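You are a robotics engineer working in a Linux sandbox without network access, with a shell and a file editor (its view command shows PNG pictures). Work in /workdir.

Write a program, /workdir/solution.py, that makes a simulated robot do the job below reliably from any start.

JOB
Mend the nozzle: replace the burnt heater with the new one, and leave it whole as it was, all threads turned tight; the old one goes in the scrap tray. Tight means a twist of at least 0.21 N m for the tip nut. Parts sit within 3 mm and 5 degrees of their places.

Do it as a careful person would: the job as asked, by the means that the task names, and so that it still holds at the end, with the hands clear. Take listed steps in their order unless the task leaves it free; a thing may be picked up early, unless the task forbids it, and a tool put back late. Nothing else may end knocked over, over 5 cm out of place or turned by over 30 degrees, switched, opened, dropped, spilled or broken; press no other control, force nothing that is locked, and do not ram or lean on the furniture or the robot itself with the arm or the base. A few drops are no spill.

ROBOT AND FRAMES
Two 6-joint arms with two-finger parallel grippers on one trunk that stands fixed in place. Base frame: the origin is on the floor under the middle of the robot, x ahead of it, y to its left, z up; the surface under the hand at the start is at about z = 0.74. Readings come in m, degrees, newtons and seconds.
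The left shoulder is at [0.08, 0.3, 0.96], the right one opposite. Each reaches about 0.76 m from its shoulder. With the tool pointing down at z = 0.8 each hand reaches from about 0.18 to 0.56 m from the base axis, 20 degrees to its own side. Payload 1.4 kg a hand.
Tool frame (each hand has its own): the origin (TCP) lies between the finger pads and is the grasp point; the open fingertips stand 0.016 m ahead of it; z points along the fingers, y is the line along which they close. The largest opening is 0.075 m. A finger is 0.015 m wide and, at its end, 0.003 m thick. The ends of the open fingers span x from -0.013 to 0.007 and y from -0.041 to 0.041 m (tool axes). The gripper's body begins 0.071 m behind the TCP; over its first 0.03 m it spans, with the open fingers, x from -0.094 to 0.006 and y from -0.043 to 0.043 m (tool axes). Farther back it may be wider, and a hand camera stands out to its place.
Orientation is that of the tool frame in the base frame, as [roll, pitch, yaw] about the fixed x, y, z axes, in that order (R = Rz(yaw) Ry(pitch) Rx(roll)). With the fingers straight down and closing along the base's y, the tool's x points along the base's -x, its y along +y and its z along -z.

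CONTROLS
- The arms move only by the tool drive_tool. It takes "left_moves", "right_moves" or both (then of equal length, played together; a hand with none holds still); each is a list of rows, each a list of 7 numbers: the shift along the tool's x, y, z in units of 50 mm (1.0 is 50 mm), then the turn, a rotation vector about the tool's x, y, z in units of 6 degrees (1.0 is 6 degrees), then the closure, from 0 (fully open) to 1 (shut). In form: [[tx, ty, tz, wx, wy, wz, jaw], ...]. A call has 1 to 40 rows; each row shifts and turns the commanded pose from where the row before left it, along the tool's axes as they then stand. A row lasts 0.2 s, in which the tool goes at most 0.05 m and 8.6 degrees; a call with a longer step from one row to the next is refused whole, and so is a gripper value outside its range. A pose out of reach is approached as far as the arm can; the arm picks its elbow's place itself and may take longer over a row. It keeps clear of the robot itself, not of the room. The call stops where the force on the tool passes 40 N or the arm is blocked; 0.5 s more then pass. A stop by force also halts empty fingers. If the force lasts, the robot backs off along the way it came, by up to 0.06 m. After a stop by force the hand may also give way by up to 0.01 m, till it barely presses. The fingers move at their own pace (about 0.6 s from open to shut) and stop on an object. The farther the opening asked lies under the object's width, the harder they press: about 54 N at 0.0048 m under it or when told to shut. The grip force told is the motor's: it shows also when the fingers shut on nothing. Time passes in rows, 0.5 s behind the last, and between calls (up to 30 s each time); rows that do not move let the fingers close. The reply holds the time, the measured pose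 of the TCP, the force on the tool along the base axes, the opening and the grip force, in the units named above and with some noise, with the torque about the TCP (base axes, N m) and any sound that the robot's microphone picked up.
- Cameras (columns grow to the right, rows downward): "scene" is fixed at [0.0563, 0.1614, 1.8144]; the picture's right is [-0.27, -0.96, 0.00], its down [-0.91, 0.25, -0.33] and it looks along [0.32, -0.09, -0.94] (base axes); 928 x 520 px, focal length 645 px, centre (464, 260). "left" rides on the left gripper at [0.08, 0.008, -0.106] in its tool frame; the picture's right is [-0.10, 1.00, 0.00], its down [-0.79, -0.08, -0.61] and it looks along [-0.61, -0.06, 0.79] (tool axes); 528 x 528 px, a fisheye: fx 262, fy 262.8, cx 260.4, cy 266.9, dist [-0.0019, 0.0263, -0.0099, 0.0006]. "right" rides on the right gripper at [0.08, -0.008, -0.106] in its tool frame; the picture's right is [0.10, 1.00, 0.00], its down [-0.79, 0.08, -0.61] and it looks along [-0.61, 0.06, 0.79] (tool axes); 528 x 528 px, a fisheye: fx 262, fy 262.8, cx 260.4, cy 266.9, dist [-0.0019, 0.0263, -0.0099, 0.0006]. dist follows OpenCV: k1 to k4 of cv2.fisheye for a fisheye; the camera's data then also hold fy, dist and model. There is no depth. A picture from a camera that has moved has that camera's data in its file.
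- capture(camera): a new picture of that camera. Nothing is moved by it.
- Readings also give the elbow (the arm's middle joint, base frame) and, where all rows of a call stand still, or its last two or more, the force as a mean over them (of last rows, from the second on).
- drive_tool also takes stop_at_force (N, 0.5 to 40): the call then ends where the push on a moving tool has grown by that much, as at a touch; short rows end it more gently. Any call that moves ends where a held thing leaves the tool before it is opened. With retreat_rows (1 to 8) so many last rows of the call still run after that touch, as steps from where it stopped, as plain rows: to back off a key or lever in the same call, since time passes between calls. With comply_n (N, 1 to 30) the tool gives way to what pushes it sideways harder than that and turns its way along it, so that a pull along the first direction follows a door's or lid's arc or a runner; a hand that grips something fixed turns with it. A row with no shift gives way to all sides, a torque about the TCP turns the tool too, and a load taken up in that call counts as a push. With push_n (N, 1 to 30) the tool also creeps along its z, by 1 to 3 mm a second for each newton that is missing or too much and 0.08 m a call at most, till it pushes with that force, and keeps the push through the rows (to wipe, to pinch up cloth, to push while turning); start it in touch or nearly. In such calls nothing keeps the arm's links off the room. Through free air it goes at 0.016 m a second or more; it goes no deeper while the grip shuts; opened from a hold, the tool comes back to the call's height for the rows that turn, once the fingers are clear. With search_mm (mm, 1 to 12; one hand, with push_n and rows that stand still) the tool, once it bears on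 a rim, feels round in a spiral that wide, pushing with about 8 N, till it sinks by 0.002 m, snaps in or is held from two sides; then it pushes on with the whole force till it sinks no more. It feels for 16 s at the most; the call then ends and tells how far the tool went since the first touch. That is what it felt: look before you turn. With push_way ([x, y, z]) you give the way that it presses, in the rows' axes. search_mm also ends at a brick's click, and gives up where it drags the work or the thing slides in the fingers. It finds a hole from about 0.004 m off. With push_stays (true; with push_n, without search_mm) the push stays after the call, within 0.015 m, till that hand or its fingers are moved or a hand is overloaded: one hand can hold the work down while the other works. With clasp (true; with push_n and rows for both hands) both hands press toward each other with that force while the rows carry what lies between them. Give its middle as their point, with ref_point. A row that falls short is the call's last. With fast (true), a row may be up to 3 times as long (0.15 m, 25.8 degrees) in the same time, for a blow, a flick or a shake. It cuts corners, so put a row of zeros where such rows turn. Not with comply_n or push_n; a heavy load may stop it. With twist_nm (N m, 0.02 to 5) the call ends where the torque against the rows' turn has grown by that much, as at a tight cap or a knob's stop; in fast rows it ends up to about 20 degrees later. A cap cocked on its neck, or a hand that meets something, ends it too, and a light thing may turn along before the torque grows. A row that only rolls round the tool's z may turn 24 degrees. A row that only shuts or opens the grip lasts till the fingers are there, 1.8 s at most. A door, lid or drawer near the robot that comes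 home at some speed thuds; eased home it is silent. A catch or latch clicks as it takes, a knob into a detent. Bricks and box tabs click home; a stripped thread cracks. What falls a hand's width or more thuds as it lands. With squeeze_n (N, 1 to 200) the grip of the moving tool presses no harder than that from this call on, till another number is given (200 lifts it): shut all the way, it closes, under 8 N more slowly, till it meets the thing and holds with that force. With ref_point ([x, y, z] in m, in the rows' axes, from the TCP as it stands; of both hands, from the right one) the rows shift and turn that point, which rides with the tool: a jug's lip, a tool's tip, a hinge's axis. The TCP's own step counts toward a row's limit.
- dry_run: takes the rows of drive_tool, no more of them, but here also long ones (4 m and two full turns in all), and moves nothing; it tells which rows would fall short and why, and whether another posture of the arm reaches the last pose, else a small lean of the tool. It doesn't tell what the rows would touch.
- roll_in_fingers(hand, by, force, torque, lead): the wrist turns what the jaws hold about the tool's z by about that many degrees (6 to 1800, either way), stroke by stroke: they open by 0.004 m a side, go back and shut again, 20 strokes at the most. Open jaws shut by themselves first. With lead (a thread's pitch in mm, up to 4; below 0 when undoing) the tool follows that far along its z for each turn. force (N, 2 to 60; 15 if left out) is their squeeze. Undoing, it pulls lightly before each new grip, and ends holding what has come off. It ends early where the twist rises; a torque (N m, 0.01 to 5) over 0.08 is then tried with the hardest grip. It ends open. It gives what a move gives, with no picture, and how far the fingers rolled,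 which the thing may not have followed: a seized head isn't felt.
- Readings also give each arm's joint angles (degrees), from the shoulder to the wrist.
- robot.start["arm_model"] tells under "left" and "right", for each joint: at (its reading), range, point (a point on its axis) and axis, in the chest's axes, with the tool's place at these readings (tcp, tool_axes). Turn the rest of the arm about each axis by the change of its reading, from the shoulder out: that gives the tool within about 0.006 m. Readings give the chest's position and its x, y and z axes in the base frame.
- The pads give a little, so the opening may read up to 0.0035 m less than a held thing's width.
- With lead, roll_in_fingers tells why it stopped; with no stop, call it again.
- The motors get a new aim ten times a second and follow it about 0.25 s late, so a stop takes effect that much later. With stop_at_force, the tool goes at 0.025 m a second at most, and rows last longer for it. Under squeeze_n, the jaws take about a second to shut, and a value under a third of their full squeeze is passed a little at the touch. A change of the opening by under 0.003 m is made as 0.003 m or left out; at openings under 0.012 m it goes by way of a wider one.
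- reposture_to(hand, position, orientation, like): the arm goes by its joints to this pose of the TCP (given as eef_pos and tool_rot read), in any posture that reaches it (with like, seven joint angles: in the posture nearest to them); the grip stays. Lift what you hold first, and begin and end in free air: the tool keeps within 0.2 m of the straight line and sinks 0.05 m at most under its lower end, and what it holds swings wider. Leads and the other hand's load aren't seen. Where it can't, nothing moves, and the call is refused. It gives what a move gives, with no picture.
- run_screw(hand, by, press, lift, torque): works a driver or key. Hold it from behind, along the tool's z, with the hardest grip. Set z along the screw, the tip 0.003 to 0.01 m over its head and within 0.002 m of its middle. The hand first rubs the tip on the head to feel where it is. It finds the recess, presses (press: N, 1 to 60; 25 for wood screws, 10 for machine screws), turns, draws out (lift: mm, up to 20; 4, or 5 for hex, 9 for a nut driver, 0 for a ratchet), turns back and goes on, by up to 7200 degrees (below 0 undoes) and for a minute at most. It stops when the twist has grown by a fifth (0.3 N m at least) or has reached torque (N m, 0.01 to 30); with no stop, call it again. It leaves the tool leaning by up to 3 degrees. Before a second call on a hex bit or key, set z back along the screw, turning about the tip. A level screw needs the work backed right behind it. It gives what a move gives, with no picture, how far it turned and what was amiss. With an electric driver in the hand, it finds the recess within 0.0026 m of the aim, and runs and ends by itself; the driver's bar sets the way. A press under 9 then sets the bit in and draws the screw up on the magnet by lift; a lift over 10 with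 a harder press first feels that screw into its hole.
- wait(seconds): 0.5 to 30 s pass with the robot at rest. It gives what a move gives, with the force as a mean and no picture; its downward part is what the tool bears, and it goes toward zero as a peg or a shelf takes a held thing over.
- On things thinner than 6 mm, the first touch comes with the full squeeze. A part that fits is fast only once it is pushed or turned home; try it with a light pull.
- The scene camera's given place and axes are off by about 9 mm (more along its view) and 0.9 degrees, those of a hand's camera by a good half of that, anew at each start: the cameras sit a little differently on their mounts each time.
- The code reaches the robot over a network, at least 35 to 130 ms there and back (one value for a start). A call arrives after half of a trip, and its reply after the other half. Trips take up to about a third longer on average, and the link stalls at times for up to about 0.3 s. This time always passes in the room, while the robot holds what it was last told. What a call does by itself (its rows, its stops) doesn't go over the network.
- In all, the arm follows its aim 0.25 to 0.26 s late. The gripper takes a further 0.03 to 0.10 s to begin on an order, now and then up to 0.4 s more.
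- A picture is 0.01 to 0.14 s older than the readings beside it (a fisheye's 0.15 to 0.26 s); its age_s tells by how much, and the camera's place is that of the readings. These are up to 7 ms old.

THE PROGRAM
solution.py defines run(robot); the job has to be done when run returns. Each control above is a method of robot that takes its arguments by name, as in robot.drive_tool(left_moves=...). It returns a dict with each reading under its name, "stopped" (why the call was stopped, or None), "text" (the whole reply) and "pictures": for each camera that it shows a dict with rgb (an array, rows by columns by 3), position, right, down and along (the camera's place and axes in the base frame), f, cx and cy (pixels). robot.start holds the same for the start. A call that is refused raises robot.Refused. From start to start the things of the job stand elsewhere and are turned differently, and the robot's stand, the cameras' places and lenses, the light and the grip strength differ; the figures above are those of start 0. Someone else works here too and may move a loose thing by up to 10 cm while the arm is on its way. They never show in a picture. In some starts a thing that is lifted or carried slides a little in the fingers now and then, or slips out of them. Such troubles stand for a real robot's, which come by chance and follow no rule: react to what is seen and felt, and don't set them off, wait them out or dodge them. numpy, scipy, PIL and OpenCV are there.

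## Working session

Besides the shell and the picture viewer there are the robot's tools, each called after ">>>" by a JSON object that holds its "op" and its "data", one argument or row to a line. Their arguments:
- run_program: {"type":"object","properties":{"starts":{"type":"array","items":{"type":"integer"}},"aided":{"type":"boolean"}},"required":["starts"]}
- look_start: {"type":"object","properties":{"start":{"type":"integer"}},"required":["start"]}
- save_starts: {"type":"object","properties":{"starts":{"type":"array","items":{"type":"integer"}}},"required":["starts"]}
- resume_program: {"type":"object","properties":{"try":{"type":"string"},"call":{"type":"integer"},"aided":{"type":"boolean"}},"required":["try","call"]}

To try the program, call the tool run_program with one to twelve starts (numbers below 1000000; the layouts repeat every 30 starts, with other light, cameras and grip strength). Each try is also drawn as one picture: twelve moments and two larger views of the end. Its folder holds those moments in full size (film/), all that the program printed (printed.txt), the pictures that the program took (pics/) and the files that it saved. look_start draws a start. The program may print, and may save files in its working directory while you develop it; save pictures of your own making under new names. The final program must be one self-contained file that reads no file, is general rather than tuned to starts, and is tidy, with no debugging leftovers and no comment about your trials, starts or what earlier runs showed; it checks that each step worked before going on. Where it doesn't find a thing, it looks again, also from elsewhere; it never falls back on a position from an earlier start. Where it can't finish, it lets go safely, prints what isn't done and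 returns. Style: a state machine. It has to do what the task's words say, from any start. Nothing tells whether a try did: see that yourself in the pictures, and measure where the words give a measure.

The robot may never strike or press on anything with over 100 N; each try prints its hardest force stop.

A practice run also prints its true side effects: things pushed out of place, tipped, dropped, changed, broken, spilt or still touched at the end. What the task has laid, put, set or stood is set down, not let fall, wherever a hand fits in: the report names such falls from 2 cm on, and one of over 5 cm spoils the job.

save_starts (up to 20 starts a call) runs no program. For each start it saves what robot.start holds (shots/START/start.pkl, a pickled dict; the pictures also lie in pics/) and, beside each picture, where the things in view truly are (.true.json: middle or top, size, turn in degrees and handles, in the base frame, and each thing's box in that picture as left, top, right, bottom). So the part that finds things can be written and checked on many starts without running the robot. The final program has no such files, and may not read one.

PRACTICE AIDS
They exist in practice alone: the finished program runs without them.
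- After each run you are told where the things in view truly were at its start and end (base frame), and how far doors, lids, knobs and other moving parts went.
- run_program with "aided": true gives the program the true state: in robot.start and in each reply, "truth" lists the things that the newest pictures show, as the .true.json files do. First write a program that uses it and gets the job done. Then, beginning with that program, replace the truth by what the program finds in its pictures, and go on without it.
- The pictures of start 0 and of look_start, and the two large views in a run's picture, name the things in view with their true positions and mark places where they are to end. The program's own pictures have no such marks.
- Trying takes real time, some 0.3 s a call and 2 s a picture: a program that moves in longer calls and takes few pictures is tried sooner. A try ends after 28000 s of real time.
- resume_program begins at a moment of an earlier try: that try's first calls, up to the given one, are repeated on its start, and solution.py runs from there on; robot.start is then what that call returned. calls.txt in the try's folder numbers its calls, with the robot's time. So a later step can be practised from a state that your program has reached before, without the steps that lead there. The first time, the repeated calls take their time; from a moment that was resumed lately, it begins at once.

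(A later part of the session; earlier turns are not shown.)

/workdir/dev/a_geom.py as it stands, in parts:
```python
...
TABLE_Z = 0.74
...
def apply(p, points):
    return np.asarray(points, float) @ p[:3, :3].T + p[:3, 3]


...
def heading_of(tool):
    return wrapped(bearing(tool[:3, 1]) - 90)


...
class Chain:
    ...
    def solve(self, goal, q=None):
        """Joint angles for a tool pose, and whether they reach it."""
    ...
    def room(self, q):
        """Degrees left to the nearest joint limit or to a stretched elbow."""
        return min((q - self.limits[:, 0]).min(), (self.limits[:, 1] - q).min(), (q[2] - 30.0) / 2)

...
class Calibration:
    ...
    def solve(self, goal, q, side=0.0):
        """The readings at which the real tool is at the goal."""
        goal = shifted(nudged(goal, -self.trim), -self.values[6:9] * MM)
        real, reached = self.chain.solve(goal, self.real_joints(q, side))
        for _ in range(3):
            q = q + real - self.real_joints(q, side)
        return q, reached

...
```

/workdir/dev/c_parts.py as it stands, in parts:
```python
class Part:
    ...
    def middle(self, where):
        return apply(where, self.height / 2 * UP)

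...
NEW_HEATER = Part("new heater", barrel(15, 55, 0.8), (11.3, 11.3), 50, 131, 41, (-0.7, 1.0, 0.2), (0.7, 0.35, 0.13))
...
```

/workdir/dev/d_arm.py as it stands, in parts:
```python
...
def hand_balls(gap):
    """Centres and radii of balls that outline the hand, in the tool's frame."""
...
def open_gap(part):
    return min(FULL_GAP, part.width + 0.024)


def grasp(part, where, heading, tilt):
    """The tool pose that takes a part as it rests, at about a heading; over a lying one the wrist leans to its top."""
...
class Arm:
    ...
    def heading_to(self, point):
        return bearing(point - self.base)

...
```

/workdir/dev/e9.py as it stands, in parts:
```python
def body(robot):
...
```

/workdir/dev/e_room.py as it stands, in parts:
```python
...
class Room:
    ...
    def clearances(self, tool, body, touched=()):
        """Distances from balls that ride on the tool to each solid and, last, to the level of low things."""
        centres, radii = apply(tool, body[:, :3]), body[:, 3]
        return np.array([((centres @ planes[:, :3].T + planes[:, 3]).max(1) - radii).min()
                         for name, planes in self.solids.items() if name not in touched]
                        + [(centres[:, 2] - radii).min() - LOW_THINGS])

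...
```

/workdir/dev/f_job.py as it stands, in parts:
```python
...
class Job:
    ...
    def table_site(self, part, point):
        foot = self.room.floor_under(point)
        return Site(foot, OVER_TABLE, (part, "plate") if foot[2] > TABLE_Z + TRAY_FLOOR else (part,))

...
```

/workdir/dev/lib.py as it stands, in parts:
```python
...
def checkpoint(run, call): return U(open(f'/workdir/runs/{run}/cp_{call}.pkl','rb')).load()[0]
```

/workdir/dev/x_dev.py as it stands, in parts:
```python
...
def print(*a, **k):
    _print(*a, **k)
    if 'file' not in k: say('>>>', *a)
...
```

>>> {"op": "resume_program", "data": {
  "try": "024_start24",
  "call": 234,
  "aided": true
}}

```text
start 24: the program ran to its end; ended at 371 s after 9 calls; force stops 0; side effects: none; picture: runs/028_start24/film.png
truly, at the start (base frame, m): new heater middle [0.611, 0.083, 0.768], turned -76.0 degrees; shield tube middle [0.48, 0.15, 0.823], turned -90.0 degrees; insulating ring middle [0.48, 0.15, 0.853], turned -90.0 degrees; tip nut middle [0.48, 0.15, 0.865], turned -90.0 degrees; tip cap middle [0.48, 0.15, 0.881], turned -90.0 degrees; burnt heater middle [0.48, 0.15, 0.817], turned -90.0 degrees; scrap top [0.5, -0.13, 0.744], turned -90.0 degrees; scrap tray middle [0.5, -0.13, 0.754], turned -90.0 degrees; core middle [0.249, 0.13, 0.764], turned -78.0 degrees
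truly, at the end (base frame, m): new heater middle [0.611, 0.083, 0.768], turned -76.0 degrees; shield tube middle [0.383, 0.358, 0.765], turned -60.0 degrees; insulating ring middle [0.471, 0.348, 0.745], turned -64.0 degrees; tip nut middle [0.354, 0.26, 0.746], turned -36.0 degrees; tip cap middle [0.419, 0.296, 0.748], turned -71.0 degrees; burnt heater middle [0.487, -0.109, 0.771], turned -115.0 degrees; scrap top [0.5, -0.13, 0.744], turned -90.0 degrees; leaflet middle [0.819, 0.045, 0.873], turned -89.0 degrees; scrap tray middle [0.5, -0.13, 0.754], turned -90.0 degrees; core middle [0.249, 0.13, 0.764], turned -78.0 degrees
Trouble: the left hand can't reach [0.597 0.067 0.82 ].
end recover clock 371.2 calls 243
```

```bash
cd /workdir/runs; cat $(ls -d 028*)/dev.txt | cut -c1-170 | head -18
```

```text
[ 234    0.0] == pick_up part=new heater arm=left stack=0 cpu=0
[ 235  365.4]       l n=0 grip=[  -0.6 -263.3  109.1] hd=-46.0 lag=[ 0.  -1.1 -0.1  0.4 -0.   0.1] F=[ 0.  0. -1.] Mz=0.02 gap=53.9 
[ 236  367.8]       l n=8 grip=[128.5 -72.2  99.2] hd=-3.6 lag=[-0.1 -0.2  0.1  0.3  0.5  0.5] F=[-4.  2. -1.] Mz=0.01 gap=53.9 
[ 237  367.8] cap 0.222 367.8 [0.4819 0.0866 0.91  ] 0.0
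[ 239  369.0] cap 0.229 369.0 [0.4834 0.0862 0.9117] 14.41
[ 241  370.1] cap 0.213 370.1 [0.4835 0.0862 0.9118] 13.82
[ 243  371.2]   look#0 sighted=True trim=[-9.7  3.8  0.8  0.3 -0.8 -0. ]
[ 243  371.2]   spot new heater r=0.025 -> True [599.9  67.1 740.6] axis=[ 0.   -0.01  1.  ] err=[0.6 0.1 0.1] truetilt=0 scores=[(0.55, 1)]
[ 243  371.2] >>> Trouble: the left hand can't reach [0.597 0.067 0.82 ].
[ 243  371.2] == recover part=new heater arm=left stack=0 cpu=2
```

```bash
cd /workdir/dev; grep -E 'spot.*True|Trouble|== (pick|put)' ../runs/024_start21/dev.txt | tail -n 18 | cut -c1-190 | head -9; cat > t7.py <<'E'
from lib import *
import os
call=max(int(f[3:-4]) for f in os.listdir('/workdir/runs/024_start21') if f.startswith('cp_'))
job=checkpoint('024_start21',call); part=NEW_HEATER; where=job.loose[part]; print(where, list(getattr(k,'name',k) for k in job.room.solids))
site=job.table_site(part,part.middle(where)); body=hand_balls(open_gap(part))
for arm in job.arms:
  for tilt in (42,35,25,15,0):
    tool=grasp(part,where,arm.heading_to(site.foot),tilt)
    q,ok=arm.calibration.solve(tool,arm.q)
    print(arm.side,tilt,round(heading_of(tool)),'low',((apply(tool,body[:,:3])[:,2]-1.5*body[:,3]).min()-TABLE_Z).round(3),job.room.clearances(tool,body,site.touched).round(3),ok,q.round())
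E
python3 t7.py
```

```text
[ 434  696.6] == pick_up part=new heater arm=right stack=0 cpu=31
[ 435  702.1] == pick_up part=new heater arm=left stack=0 cpu=32
[ 438  708.2]   spot new heater r=0.025 -> True [528.  -37.6 737.6] axis=[0.01 0.   1.  ] err=[ 0.8 -1.3 -2.9] truetilt=0 scores=[(0.39, 1)]
[ 440  709.9]   spot new heater r=0.025 -> True [527.4 -37.4 737.9] axis=[0.02 0.   1.  ] err=[ 0.4 -1.  -2.6] truetilt=0 scores=[(0.45, 1)]
[ 456  727.4] >>> Trouble: the new heater has left the fingers.
[ 463  737.3]   spot new heater r=0.3 -> True [599.1 -83.4 752.3] axis=[-0.8   0.6   0.01] err=[ 2.6 -1.4 -2.6] truetilt=90 scores=[(0.5, 0), (0.5, 0), (0.46, 0), (0.13, 0)]
[ 463  737.3] == pick_up part=new heater arm=left stack=0 cpu=34
[ 463  737.3] >>> Trouble: no hand can get at the new heater.
[ 465  740.6] == pick_up part=new heater arm=left stack=0 cpu=35
[[-0.304  -0.5185 -0.7992  0.5991]
 [-0.3967 -0.6939  0.601  -0.0834]
 [-0.8662  0.4997  0.0052  0.7523]
 [ 0.      0.      0.      1.    ]] ['pedestal', 'plate', 'block', 'post', 'leaflet', 'front wall', 'back wall', 'left wall', 'right wall', 'tip cap', 'tip nut', 'insulating ring', 'shield tube', 'burnt heater', 'new heater']
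left 42 -37 low -0.001 [ 0.222 -0.002 -0.031 -0.018  0.112  0.071  0.062  0.062  0.17   0.13   0.134  0.199  0.153  0.121 -0.054] True [34. 67. 59. 12. 86. -2.]
left 35 -37 low 0.001 [ 0.245  0.015 -0.017 -0.018  0.11   0.073  0.057  0.057  0.162  0.138  0.139  0.202  0.156  0.118 -0.054] True [34. 76. 38. 32. 86. -2.]
left 25 -37 low 0.002 [ 0.255  0.038  0.003 -0.014  0.094  0.067  0.05   0.05   0.151  0.15   0.152  0.211  0.161  0.114 -0.053] False [ 34.  84.  18. 425.  87.  -2.]
left 15 -37 low 0.003 [ 0.266  0.044  0.024 -0.007  0.079  0.075  0.044  0.044  0.141  0.165  0.177  0.224  0.169  0.114 -0.052] False [ 34. 139.  18. 504.  87.  -2.]
left 0 -37 low 0.004 [ 0.288  0.051  0.058  0.015  0.057  0.077  0.036  0.036  0.129  0.194  0.215  0.252  0.187  0.114 -0.051] False [ 34. 160.  19. 527.  85.  -1.]
right 42 -37 low -0.001 [ 0.222 -0.002 -0.031 -0.018  0.112  0.071  0.062  0.062  0.17   0.13   0.134  0.199  0.153  0.121 -0.054] True [ 33.  70.  50.  42. 129.  65.]
right 35 -37 low 0.001 [ 0.245  0.015 -0.017 -0.018  0.11   0.073  0.057  0.057  0.162  0.138  0.139  0.202  0.156  0.118 -0.054] True [ 31.  73.  41.  50. 122.  65.]
right 25 -37 low 0.002 [ 0.255  0.038  0.003 -0.014  0.094  0.067  0.05   0.05   0.151  0.15   0.152  0.211  0.161  0.114 -0.053] False [ 28.  89.  18.  73. 113.  64.]
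right 15 -37 low 0.003 [ 0.266  0.044  0.024 -0.007  0.079  0.075  0.044  0.044  0.141  0.165  0.177  0.224  0.169  0.114 -0.052] False [ 25.  87.  18. 434. 103.  63.]
right 0 -37 low 0.004 [ 0.288  0.051  0.058  0.015  0.057  0.077  0.036  0.036  0.129  0.194  0.215  0.252  0.187  0.114 -0.051] False [ 21. 114.  18. 473.  90.  60.]
```

```bash
cd /workdir/dev && wc -l *.py && cat mk.sh && cat a_geom.py && cat d_arm.py
```

```text
   218 a_geom.py
   245 b_vision.py
   205 b_vision0.py
    22 ba0.py
    25 ba1.py
    13 ba2.py
    30 ba3.py
    20 ba4.py
    20 ba5.py
    29 ba6.py
   109 c_arm0.py
   153 c_parts.py
   113 c_things.py
   227 d_arm.py
    26 e1.py
    33 e10.py
    24 e2.py
    13 e3.py
    26 e4.py
    37 e5.py
    54 e6.py
    23 e7.py
     9 e8.py
    22 e9.py
   121 e_room.py
   655 f_job.py
    85 fing.py
    18 fing2.py
   100 fit0.py
    30 kin0.py
    89 lib.py
    56 lib0.py
    19 t1.py
    15 t2.py
    46 t3.py
    16 t4.py
    10 t5.py
    11 t6.py
    10 t7.py
    15 t8.py
    14 t9.py
     9 v1.py
    19 v2.py
    14 v3.py
    16 v4.py
    26 view.py
    46 vis0.py
   113 x_dev.py
    12 x_t.py
  3261 total
cd /workdir/dev; cat a_geom.py b_vision.py c_things.py c_parts.py d_arm.py e_room.py f_job.py "$@" > ../solution.py; python3 -m py_compile ../solution.py && date
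import contextlib
import itertools
import math
from collections import Counter, namedtuple
from functools import cached_property, partial

import cv2
import numpy as np
from scipy.spatial import ConvexHull
from scipy.spatial.transform import Rotation

# ---------------------------------------------------------------------------
# Geometry helpers. Lengths are in metres, angles in degrees, poses are 4 x 4.
# ---------------------------------------------------------------------------
MM = 0.001
UP = np.array([0.0, 0.0, 1.0])
TABLE_Z = 0.74


def unit(v):
    v = np.asarray(v, float)
    return v / (np.linalg.norm(v, axis=-1, keepdims=True) + 1e-12)


def length(v):
    return float(np.linalg.norm(v))


def turn(vector):
    """Rotation matrix of a rotation vector."""
    return cv2.Rodrigues(np.radians(np.asarray(vector, float)))[0]


def turn_of(matrix):
    return Rotation.from_matrix(matrix).as_rotvec(degrees=True)


def pose(position=(0, 0, 0), rotation=None):
    result = np.eye(4)
    result[:3, 3] = position
    if rotation is not None:
        result[:3, :3] = rotation
    return result


def inverse(p):
    return pose(-p[:3, :3].T @ p[:3, 3], p[:3, :3].T)


def apply(p, points):
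    return np.asarray(points, float) @ p[:3, :3].T + p[:3, 3]


def shifted(p, shift):
    return pose(p[:3, 3] + shift, p[:3, :3])


def raised(p, height):
    return shifted(p, height * UP)


def nudged(p, step):
    """Shift a pose by step[:3] and turn it about its own origin by step[3:]."""
    return pose(p[:3, 3] + step[:3], turn(step[3:]) @ p[:3, :3])


def difference(a, b):
    """The step that nudges b onto a."""
    return np.r_[a[:3, 3] - b[:3, 3], turn_of(a[:3, :3] @ b[:3, :3].T)]


def hand_axes(heading, tilt):
    """Fingers down and leaning by tilt toward the heading, jaws level."""
    return turn([0, 0, heading]) @ turn([0, -tilt, 0]) @ np.diag([-1.0, 1.0, -1.0])


def bearing(v):
    return math.degrees(math.atan2(v[1], v[0]))


def heading_of(tool):
    return wrapped(bearing(tool[:3, 1]) - 90)


def direction(heading):
    return np.array([math.cos(math.radians(heading)), math.sin(math.radians(heading)), 0.0])


def over(where, half_x, half_y, points):
    """Whether points lie over a rectangle round a pose."""
    return (np.abs(apply(inverse(where), points)[..., :2]) < [half_x, half_y]).all(-1)


def wrapped(angle, period=360.0):
    return (angle + period / 2) % period - period / 2


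# ---------------------------------------------------------------------------
# Kinematics, with the errors that lie between the readings and the real hand
# ---------------------------------------------------------------------------
JOINTS = [0, 1, 3, 4, 5, 6]


class Chain:
    """The arm as its readings describe it."""

    def __init__(self, start, side):
        model = start["arm_model"][side]
        chest = np.array(start["chest position"], float)
        chest = np.round(chest, 3)
        self.rest = np.array(model["at"], float)[JOINTS]
        self.limits = np.array(model["range"], float)[JOINTS]
        self.points = np.array(model["point"], float)[JOINTS] + chest
        self.axes = unit(np.array(model["axis"], float)[JOINTS])
        axes = Rotation.from_matrix(np.array(model["tool_axes"]).T).as_matrix()
        self.tool = pose(np.array(model["tcp"]) + chest, axes)

    def frames(self, q):
        """Tool pose, and each joint's axis and a point on it."""
        rotation, shift = np.eye(3), np.zeros(3)
        axes, points = np.empty((6, 3)), np.empty((6, 3))
        for j in range(6):
            axes[j] = rotation @ self.axes[j]
            points[j] = rotation @ self.points[j] + shift
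            rotation = rotation @ turn(self.axes[j] * (q[j] - self.rest[j]))
            shift = points[j] - rotation @ self.points[j]
        return pose(shift, rotation) @ self.tool, axes, points

    def forward(self, q):
        return self.frames(q)[0]

    def jacobian(self, q):
        """Step of the tool (m, degrees) for a degree of each joint."""
        tool, axes, points = self.frames(q)
        return tool, np.vstack([np.radians(np.cross(axes, tool[:3, 3] - points).T), axes.T])

    def solve(self, goal, q=None):
        """Joint angles for a tool pose, and whether they reach it."""
        q = self.rest.copy() if q is None else np.array(q, float)
        weight = np.array([200.0] * 3 + [1.0] * 3)
        for _ in range(40):
            tool, jac = self.jacobian(q)
            error = difference(goal, tool) * weight
            if np.abs(error).max() < 2e-3:
                return q, True
            jac = jac * weight[:, None]
            step = np.linalg.solve(jac.T @ jac + 1e-4 * np.eye(6), jac.T @ error)
            q = q + step * min(1.0, 20.0 / np.abs(step).max())
            q[2] = max(q[2], 18.0)
        return q, False

    def within_limits(self, q):
        return np.clip(q, self.limits[:, 0] + 0.3, self.limits[:, 1] - 0.3)

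    def room(self, q):
        """Degrees left to the nearest joint limit or to a stretched elbow."""
        return min((q - self.limits[:, 0]).min(), (self.limits[:, 1] - q).min(), (q[2] - 30.0) / 2)

    def weight_torques(self, q):
        tool, axes, points = self.frames(q)
        centres = np.array([(points[1] + points[2]) / 2, (points[2] + points[3]) / 2,
                            (points[3] + points[4]) / 2, points[5], apply(tool, [-0.035, 0, -0.09])])
        weights = -9.81 * np.array([1.4, 1.0, 0.45, 0.4, 0.7])
        torques = np.zeros(6)
        for j in range(1, 5):
            lever = weights[j - 1:] @ (centres[j - 1:] - points[j])
            torques[j] = axes[j, 0] * lever[1] - axes[j, 1] * lever[0]
        return torques


class Calibration:
    """Joint offsets, sag and a shift, fitted to hand poses seen by the camera."""

    PRIOR = np.r_[np.zeros(9), 0.07, 0.2, 0.5, 1.3]
    SPREAD = np.r_[3, 0.8, 0.8, 3, 2, 2, 20, 20, 10, 0.03, 0.12, 0.15, 0.25]
    NOISE = np.array([1.2 * MM] * 3 + [0.2] * 3)
    PLAY = -0.16

    def __init__(self, chain):
        self.chain = chain
        self.values = self.PRIOR.copy()
        self.sightings = []
        self.trim = np.zeros(6)

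    def real_joints(self, q, side):
        sag = np.r_[0, self.values[9:], 0] * self.chain.weight_torques(q)
        return q + self.values[:6] + sag + np.r_[self.PLAY * side, np.zeros(5)]

    def modelled(self, q, side):
        return shifted(self.chain.forward(self.real_joints(q, side)), self.values[6:9] * MM)

    def forward(self, q, side):
        """Real tool pose; side tells which way the first joint last moved."""
        return nudged(self.modelled(q, side), self.trim)

    def solve(self, goal, q, side=0.0):
        """The readings at which the real tool is at the goal."""
        goal = shifted(nudged(goal, -self.trim), -self.values[6:9] * MM)
        real, reached = self.chain.solve(goal, self.real_joints(q, side))
        for _ in range(3):
            q = q + real - self.real_joints(q, side)
        return q, reached

    def learn(self, q, side, seen):
        self.sightings = [s for s in self.sightings if np.abs(s[0] - q).max() > 4][-24:]
        self.sightings.append((q.copy(), side, seen))
        for _ in range(2):
            rows = [np.diag(1 / self.SPREAD)]
            errors = [(self.PRIOR - self.values) / self.SPREAD]
            for joints, way, where in self.sightings:
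                jac = self.chain.jacobian(self.real_joints(joints, way))[1]
                sag = (jac * self.chain.weight_torques(joints))[:, 1:5]
                rows.append(np.hstack([jac, np.eye(6)[:, :3] * MM, sag]) / self.NOISE[:, None])
                errors.append(difference(where, self.modelled(joints, way)) / self.NOISE)
            self.values = self.values + np.linalg.lstsq(np.vstack(rows), np.concatenate(errors), rcond=None)[0]
        self.trim = difference(seen, self.modelled(q, side))


# ---------------------------------------------------------------------------
# One arm: friction-compensated moves of the real hand
# ---------------------------------------------------------------------------
FULL_GAP = 0.075
ROW_UNITS = np.repeat([0.05, 6.0], 3)  # rows are taken to a hundredth of these


class Trouble(Exception):
    """A step didn't work; the text says what was seen or felt."""


def hand_at(point, heading, tilt):
    """The tool pose that has the middle of the pads at a point."""
    axes = hand_axes(heading, tilt)
    return pose(np.asarray(point) - axes @ GRIP_POINT, axes)


def balls(points, radius=0.0):
    return np.c_[points, np.full(len(points), radius)]


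def hand_balls(gap):
    """Centres and radii of balls that outline the hand, in the tool's frame."""
    finger = []
    for z in np.linspace(15, -58, 8):
        back, thickness = (np.interp(z, [-58, -36, -13, 15], sizes) for sizes in ([-94, -48, -29, -6], [26, 17, 8, 3]))
        finger += [[x, y, z] for x in np.linspace(back, 8, 2 + int(-back // 20)) for y in (0, thickness)]
    palm = [[x, y, -60] for x in range(-90, 11, 20) for y in range(-50, 51, 20)]
    return np.vstack([balls(on_finger(np.array(finger) * MM, side, gap)) for side in (1, -1)]
                     + [balls(np.array(palm) * MM, 2 * MM),
                        balls(np.array([[-44, 0, z] for z in range(-115, -260, -35)]) * MM, 50 * MM),
                        balls(np.array([[x, 0, -120] for x in (15, 35, 55)]) * MM, 15 * MM),
                        balls(np.array([[85, 0, -112]]) * MM, 30 * MM)])


def open_gap(part):
    return min(FULL_GAP, part.width + 0.024)


def grasp(part, where, heading, tilt):
    """The tool pose that takes a part as it rests, at about a heading; over a lying one the wrist leans to its top."""
    axis, middle, upward = where[:3, 2], part.middle(where), part.grip - part.height / 2
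    if abs(axis[2]) > 0.7:
        flats = wrapped(bearing(where[:3, 0]) - heading, 60) if part.corners == 6 else 0.0
        return hand_at(middle + upward * UP, heading + flats, tilt)
    heading += wrapped(bearing(axis) - heading, 180)
    way = 1 if part.reversible or axis @ direction(heading) < 0 else -1
    point = middle - way * min(upward, part.height / 4) * direction(heading)
    return hand_at(point + max(0.0, 14 * MM - part.width / 2) * UP, heading, way * tilt)


class Hold:
    """A part between the jaws.

    inhand is its pose in the tool's frame, lean the angle by which the hand
    stays short of setting it upright, shown the share of it that was last seen.
    """

    def __init__(self, part, where, tool):
        inhand = inverse(tool) @ where
        axis = unit(inhand[:3, 2] * [1, 0, 1])
        axis = -axis if part.reversible and axis[2] > 0 else axis
        axes = np.array([np.cross([0, 1, 0], axis), [0, 1, 0], axis]).T
        self.inhand = pose(part.middle(inhand) * [1, 0, 1] - axis * part.height / 2, axes)
        self.part, self.lean, self.shown = part, 0.0, 0.0

    @classmethod
    def planned(cls, part, tilt):
        return cls(part, pose(), hand_at(part.grip * UP, 0, tilt))

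    @property
    def tilt(self):
        """The hand's tilt at which the part is upright."""
        return math.degrees(math.atan2(-self.inhand[0, 2], -self.inhand[2, 2]))

    def tool(self, foot, heading):
        """The tool pose that has the part's middle over foot, and its lowest point at that level."""
        axes = hand_axes(heading, self.tilt - self.lean)
        corners = apply(self.inhand, self.part.hull) @ axes.T
        return pose(foot - np.r_[corners[:, :2].mean(0), corners[:, 2].min()], axes)

    def balls(self):
        radius, height = self.part.radius / MM, self.part.height / MM
        return balls(apply(self.inhand, lathe(*[(radius, z) for z in np.linspace(0, height, 4)], corners=12)))


class Arm:
    FRICTION = np.array([0.23, 0.68, 0.42, 0.42, 0.48, 0.28])

    def __init__(self, robot, side):
        self.robot, self.side = robot, side
        self.chain = Chain(robot.start, side)
        self.calibration = Calibration(self.chain)
        self.base = self.chain.points[0]
        self.q = self.chain.rest.copy()
        self.play = 0.0
        self.heard = ""
        self.note(robot.start)
        self.command = self.read.copy()
        self.jaw = 0.0
        self.hold = None
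        picture = Picture(robot.start["pictures"][side])
        self.table_colour = picture.table_colour
        self.mount = fit_mount(picture, inverse(self.read) @ picture.pose, self.gap)[0]

    def note(self, reply):
        side = self.side
        rotation = Rotation.from_euler("xyz", reply[side + "_tool_rot"], degrees=True).as_matrix()
        self.read = pose(reply[side + "_eef_pos"], rotation)
        before = self.q
        self.q = self.chain.solve(self.read, np.array(reply[side + "_joint angles"])[JOINTS])[0]
        self.play = float(np.clip(self.play + (self.q[0] - before[0]) / abs(Calibration.PLAY), -1, 1))
        self.gap = reply[side + "_finger_gap"]
        self.torque = np.array(reply[side + "_torque"], float)
        self.heard += "".join(line for line in reply["text"].splitlines() if line.startswith("heard"))

    @property
    def pose(self):
        return self.calibration.forward(self.q, self.play)

    @property
    def heading(self):
        return heading_of(self.pose)

    @property
    def load(self):
        """The held part's pose in the room."""
        return self.pose @ self.hold.inhand

    @property
    def level(self):
        """How high the held part's lowest point is above the table."""
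        return apply(self.load, self.hold.part.hull)[:, 2].min() - TABLE_Z

    @property
    def lag(self):
        return self.chain.solve(self.command, self.q)[0] - self.q

    def heading_to(self, point):
        return bearing(point - self.base)

    def joints_for(self, goal, near=None, room=2.0):
        """Joint readings that put the real hand at the goal, or None if it is out of reach."""
        q, reached = self.calibration.solve(goal, self.q if near is None else near, self.play)
        return q if reached and self.chain.room(q) >= room else None

    def grips(self, part):
        return self.gap > part.width - 4 * MM

    def send(self, commands, rest=0, **options):
        """Play commanded tool poses, one row each (more where a step is long); False if a guard ends it."""
        rows, aims = [], [self.command]
        scale = 3 if options.get("fast") else 1
        for goal in commands:
            step = difference(goal, aims[-1])
            count = math.ceil(max(length(step[:3]) / 0.045, length(step[3:]) / 8.2, 1e-6) / scale)
            for left in range(count, 0, -1):
                step = difference(goal, aims[-1]).reshape(2, 3) @ aims[-1][:3, :3] / left
                row = np.round(step.ravel() / ROW_UNITS, 2)
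                rows.append([*row, self.jaw])
                aims.append(aims[-1] @ nudged(np.eye(4), row * ROW_UNITS))
        rows = np.array(rows + [[0.0] * 6 + [self.jaw]] * rest).tolist()
        for first in range(0, len(rows), 40):
            reply = self.robot.drive_tool(**{self.side + "_moves": rows[first:first + 40]}, **options)
            self.note(reply)
            self.command = self.read if reply["stopped"] else aims[min(first + 40, len(aims) - 1)]
            if self.hold and (not self.grips(self.hold.part) or "left the tool" in reply["text"]):
                name, self.hold = self.hold.part.name, None
                raise Trouble(f"the {name} has left the fingers")
            if reply["stopped"] and "twist_nm" not in options:
                raise Trouble(f"the {self.side} hand was stopped: {reply['stopped']}")
            if reply["stopped"]:
                return False
        return True

    def line(self, goals, step, swing):
        """Joint readings along straight lines of the real hand through the goals."""
        here, path = self.pose, [self.q]
        for goal in goals:
            way = difference(goal, here)
            count = max(1, math.ceil(length(way[:3]) / step), math.ceil(length(way[3:]) / swing))
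            for k in range(1, count + 1):
                path.append(self.joints_for(nudged(here, way * k / count), path[-1], room=0.0))
                if path[-1] is None:
                    raise Trouble(f"the {self.side} hand can't reach {goal[:3, 3].round(3)}")
            here = goal
        return path[1:]

    def follow(self, path, rest=1, **options):
        """Follow joint readings, each joint led by what its friction takes."""
        commands, before = [], self.q
        for q in path:
            lead = self.FRICTION * np.clip((q - before) / 0.12, -1, 1)
            commands.append(self.chain.forward(self.chain.within_limits(q + lead)))
            before = q
        return self.send(commands, rest, **options)

    def move(self, *goals, step=0.02, swing=7.5, **options):
        return self.follow(self.line(goals, step, swing), **options)

    def settle(self, goal, within=1.1):
        """Close in on a pose to about so many mm; a joint that sticks is pushed harder each time."""
        for allowed in within * np.linspace(1, 2.5, 12):
            q = self.joints_for(goal, room=0.0)
            if q is None or length(difference(goal, self.pose) * [1000, 1000, 800, 0.7, 0.7, 0.7]) < allowed:
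                break
            way, lag = np.sign(q - self.q), self.lag
            lead = way * np.clip(way * lag, self.FRICTION, self.FRICTION + 0.6)
            idle = np.clip(lag, -self.FRICTION, self.FRICTION) / 2
            aim = q + np.where(np.abs(q - self.q) > 0.04, lead, idle)
            self.send([self.chain.forward(self.chain.within_limits(aim))], 1)

    def relax(self):
        """Take back whatever the hand presses with."""
        self.send([self.read])

    def set_gap(self, gap, **options):
        self.jaw = float(np.clip(1 - gap / FULL_GAP, 0, 1))
        self.send([], 1, **options)

    def photo(self):
        picture = Picture(self.robot.capture(camera=self.side)["pictures"][self.side], self.table_colour)
        picture.pose = self.pose @ self.mount
        picture.covers = placed_solids(inverse(self.mount), hand_solids(self.gap))
        return picture
```

```bash
cd /workdir/dev && cat e_room.py
```

```text
# ---------------------------------------------------------------------------
# The room: what is in the way, and ways round it
# ---------------------------------------------------------------------------
# A place for a part: its foot, how far above that the hand arrives, and what may be touched there.
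Site = namedtuple("Site", "foot rise touched")
LOW_THINGS = TABLE_Z + 0.055


class Room:
    def __init__(self):
        self.solids = {}
        self.floors = {}
        self.bare = np.zeros(FLOOR.shape[:2], np.uint8)
        self.put("pedestal", PEDESTAL)

    def put(self, name, points):
        self.solids[name] = np.unique(ConvexHull(points).equations.round(6), axis=0)

    def put_fixture(self, where):
        self.floors["plate"] = (where, 0.045, 0.075, PLATE_TOP)
        for name, points in FIXTURE_HULLS.items():
            self.put(name, apply(where, points))

    def put_tray(self, where):
        self.floors["tray"] = (where, 0.061, 0.046, TRAY_FLOOR)
        for name, points in TRAY_WALLS.items():
            self.put(name, apply(where, points))

    def floor_under(self, points):
        """The points, set down on the table, the plate or the tray's floor."""
        heights = sum(over(where, x, y, points) * height for where, x, y, height in self.floors.values())
        return points * [1, 1, 0] + np.multiply.outer(TABLE_Z + heights, UP)

    def hides(self, part, point, eye):
        """Whether something else is at a point, or between it and the eye."""
        line = balls(np.linspace(point, eye, 40), 3 * MM)
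        return self.clearances(pose(), line, (part, "plate", *TRAY_WALLS))[:-1].min() < 0

    def see(self, picture):
        shown, bare = bare_table(picture)
        shown &= np.linalg.norm(FLOOR - picture.pose[:3, 3], axis=2) < 0.45
        self.bare[shown] = cv2.medianBlur(np.uint8(bare | ~shown), 5)[shown]

    def clearances(self, tool, body, touched=()):
        """Distances from balls that ride on the tool to each solid and, last, to the level of low things."""
        centres, radii = apply(tool, body[:, :3]), body[:, 3]
        return np.array([((centres @ planes[:, :3].T + planes[:, 3]).max(1) - radii).min()
                         for name, planes in self.solids.items() if name not in touched]
                        + [(centres[:, 2] - radii).min() - LOW_THINGS])

    def is_bare(self, spot):
        return self.bare[np.linalg.norm(FLOOR - spot, axis=2) < 0.028].all()

    def free_spots(self):
        """Points of the table with no other thing near them."""
        space = cv2.distanceTransform(self.bare, cv2.DIST_L2, 3) * CELL
        spots = FLOOR[::4, ::4][space[::4, ::4] > 0.035]
        return [spot for spot in spots if self.clearances(pose(spot + 0.005 * UP), np.zeros((1, 4)))[:-1].min() > 0.058]

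    def heading_for(self, arm, part, site, tool_at):
        """The heading for which tool_at gives the best pose to take or leave a part at a site, or None."""
        body = hand_balls(open_gap(part))
        radial = arm.heading_to(site.foot)
        ranked = []
        for offset in range(-100, 101, 10):
            tool = tool_at(radial + offset)
            offset = wrapped(heading_of(tool) - radial)
            lowest = (apply(tool, body[:, :3])[:, 2] - 1.5 * body[:, 3]).min() - TABLE_Z
            clear = min(self.clearances(raised(tool, rise), body, site.touched)[:-1].min()
                        for rise in np.linspace(0, site.rise, 4))
            if clear > 6 * MM and lowest > -8 * MM:
                ranked.append((abs(offset) * 0.15 * MM - min(clear, 22 * MM), radial + offset))
        for _, heading in sorted(ranked):
            if all(arm.joints_for(raised(tool_at(heading), rise)) is not None for rise in (site.rise, 0)):
                return heading
        return None

    def first_fit(self, arm, hold, sites):
        """The first of some sites that the arm can serve with a hold, and its heading there."""
        for site in sites:
            heading = self.heading_for(arm, hold.part, site, partial(hold.tool, site.foot))
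            if heading is not None:
                return site, heading
        return None

    @staticmethod
    def lifted(arm, q, tool, level):
        """Joint readings with the hand raised to a level, and drawn in as far as that needs."""
        if tool[2, 3] >= TABLE_Z + level:
            return q
        inward = -direction(arm.heading_to(tool[:3, 3]))
        for pull in np.arange(0, 0.16, 0.025):
            found = arm.joints_for(shifted(tool, pull * inward + (TABLE_Z + level - tool[2, 3]) * UP), q)
            if found is not None:
                return found
        return q

    def travel(self, arm, goal):
        """Take the hand and its load to a pose in free air, by the lowest way that is clear."""
        end = arm.joints_for(goal, room=0.5)
        if end is None:
            raise Trouble(f"the {arm.side} hand can't reach {goal[:3, 3].round(3)}")
        body = np.vstack([hand_balls(arm.gap)] + ([arm.hold.balls()] if arm.hold else []))
        needed = np.minimum(np.minimum(self.clearances(arm.pose, body), self.clearances(goal, body)) - 3 * MM, 0.018)
        levels = (0.0, 0.13, 0.17, 0.21, 0.245)
        ups = [self.lifted(arm, arm.q, arm.pose, level) for level in levels]
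        downs = [self.lifted(arm, end, goal, level) for level in levels]
        best = (-math.inf, None)
        for up, down in sorted(itertools.product(range(len(levels)), repeat=2), key=sum):
            path = []
            for first, last in itertools.pairwise([arm.q, ups[up], downs[down], end]):
                path += list(np.linspace(first, last, math.ceil(np.abs(last - first).max() / 3.0) + 1)[1:])
            spare = min([(self.clearances(arm.calibration.forward(q, 0), body) - needed).min() for q in path] or [0])
            best = max(best, (spare, path), key=lambda item: item[0])
            if spare >= 0:
                break
        if best[0] < -0.012:
            raise Trouble(f"the {arm.side} hand has no clear way to {goal[:3, 3].round(3)}")
        arm.follow(best[1])
```

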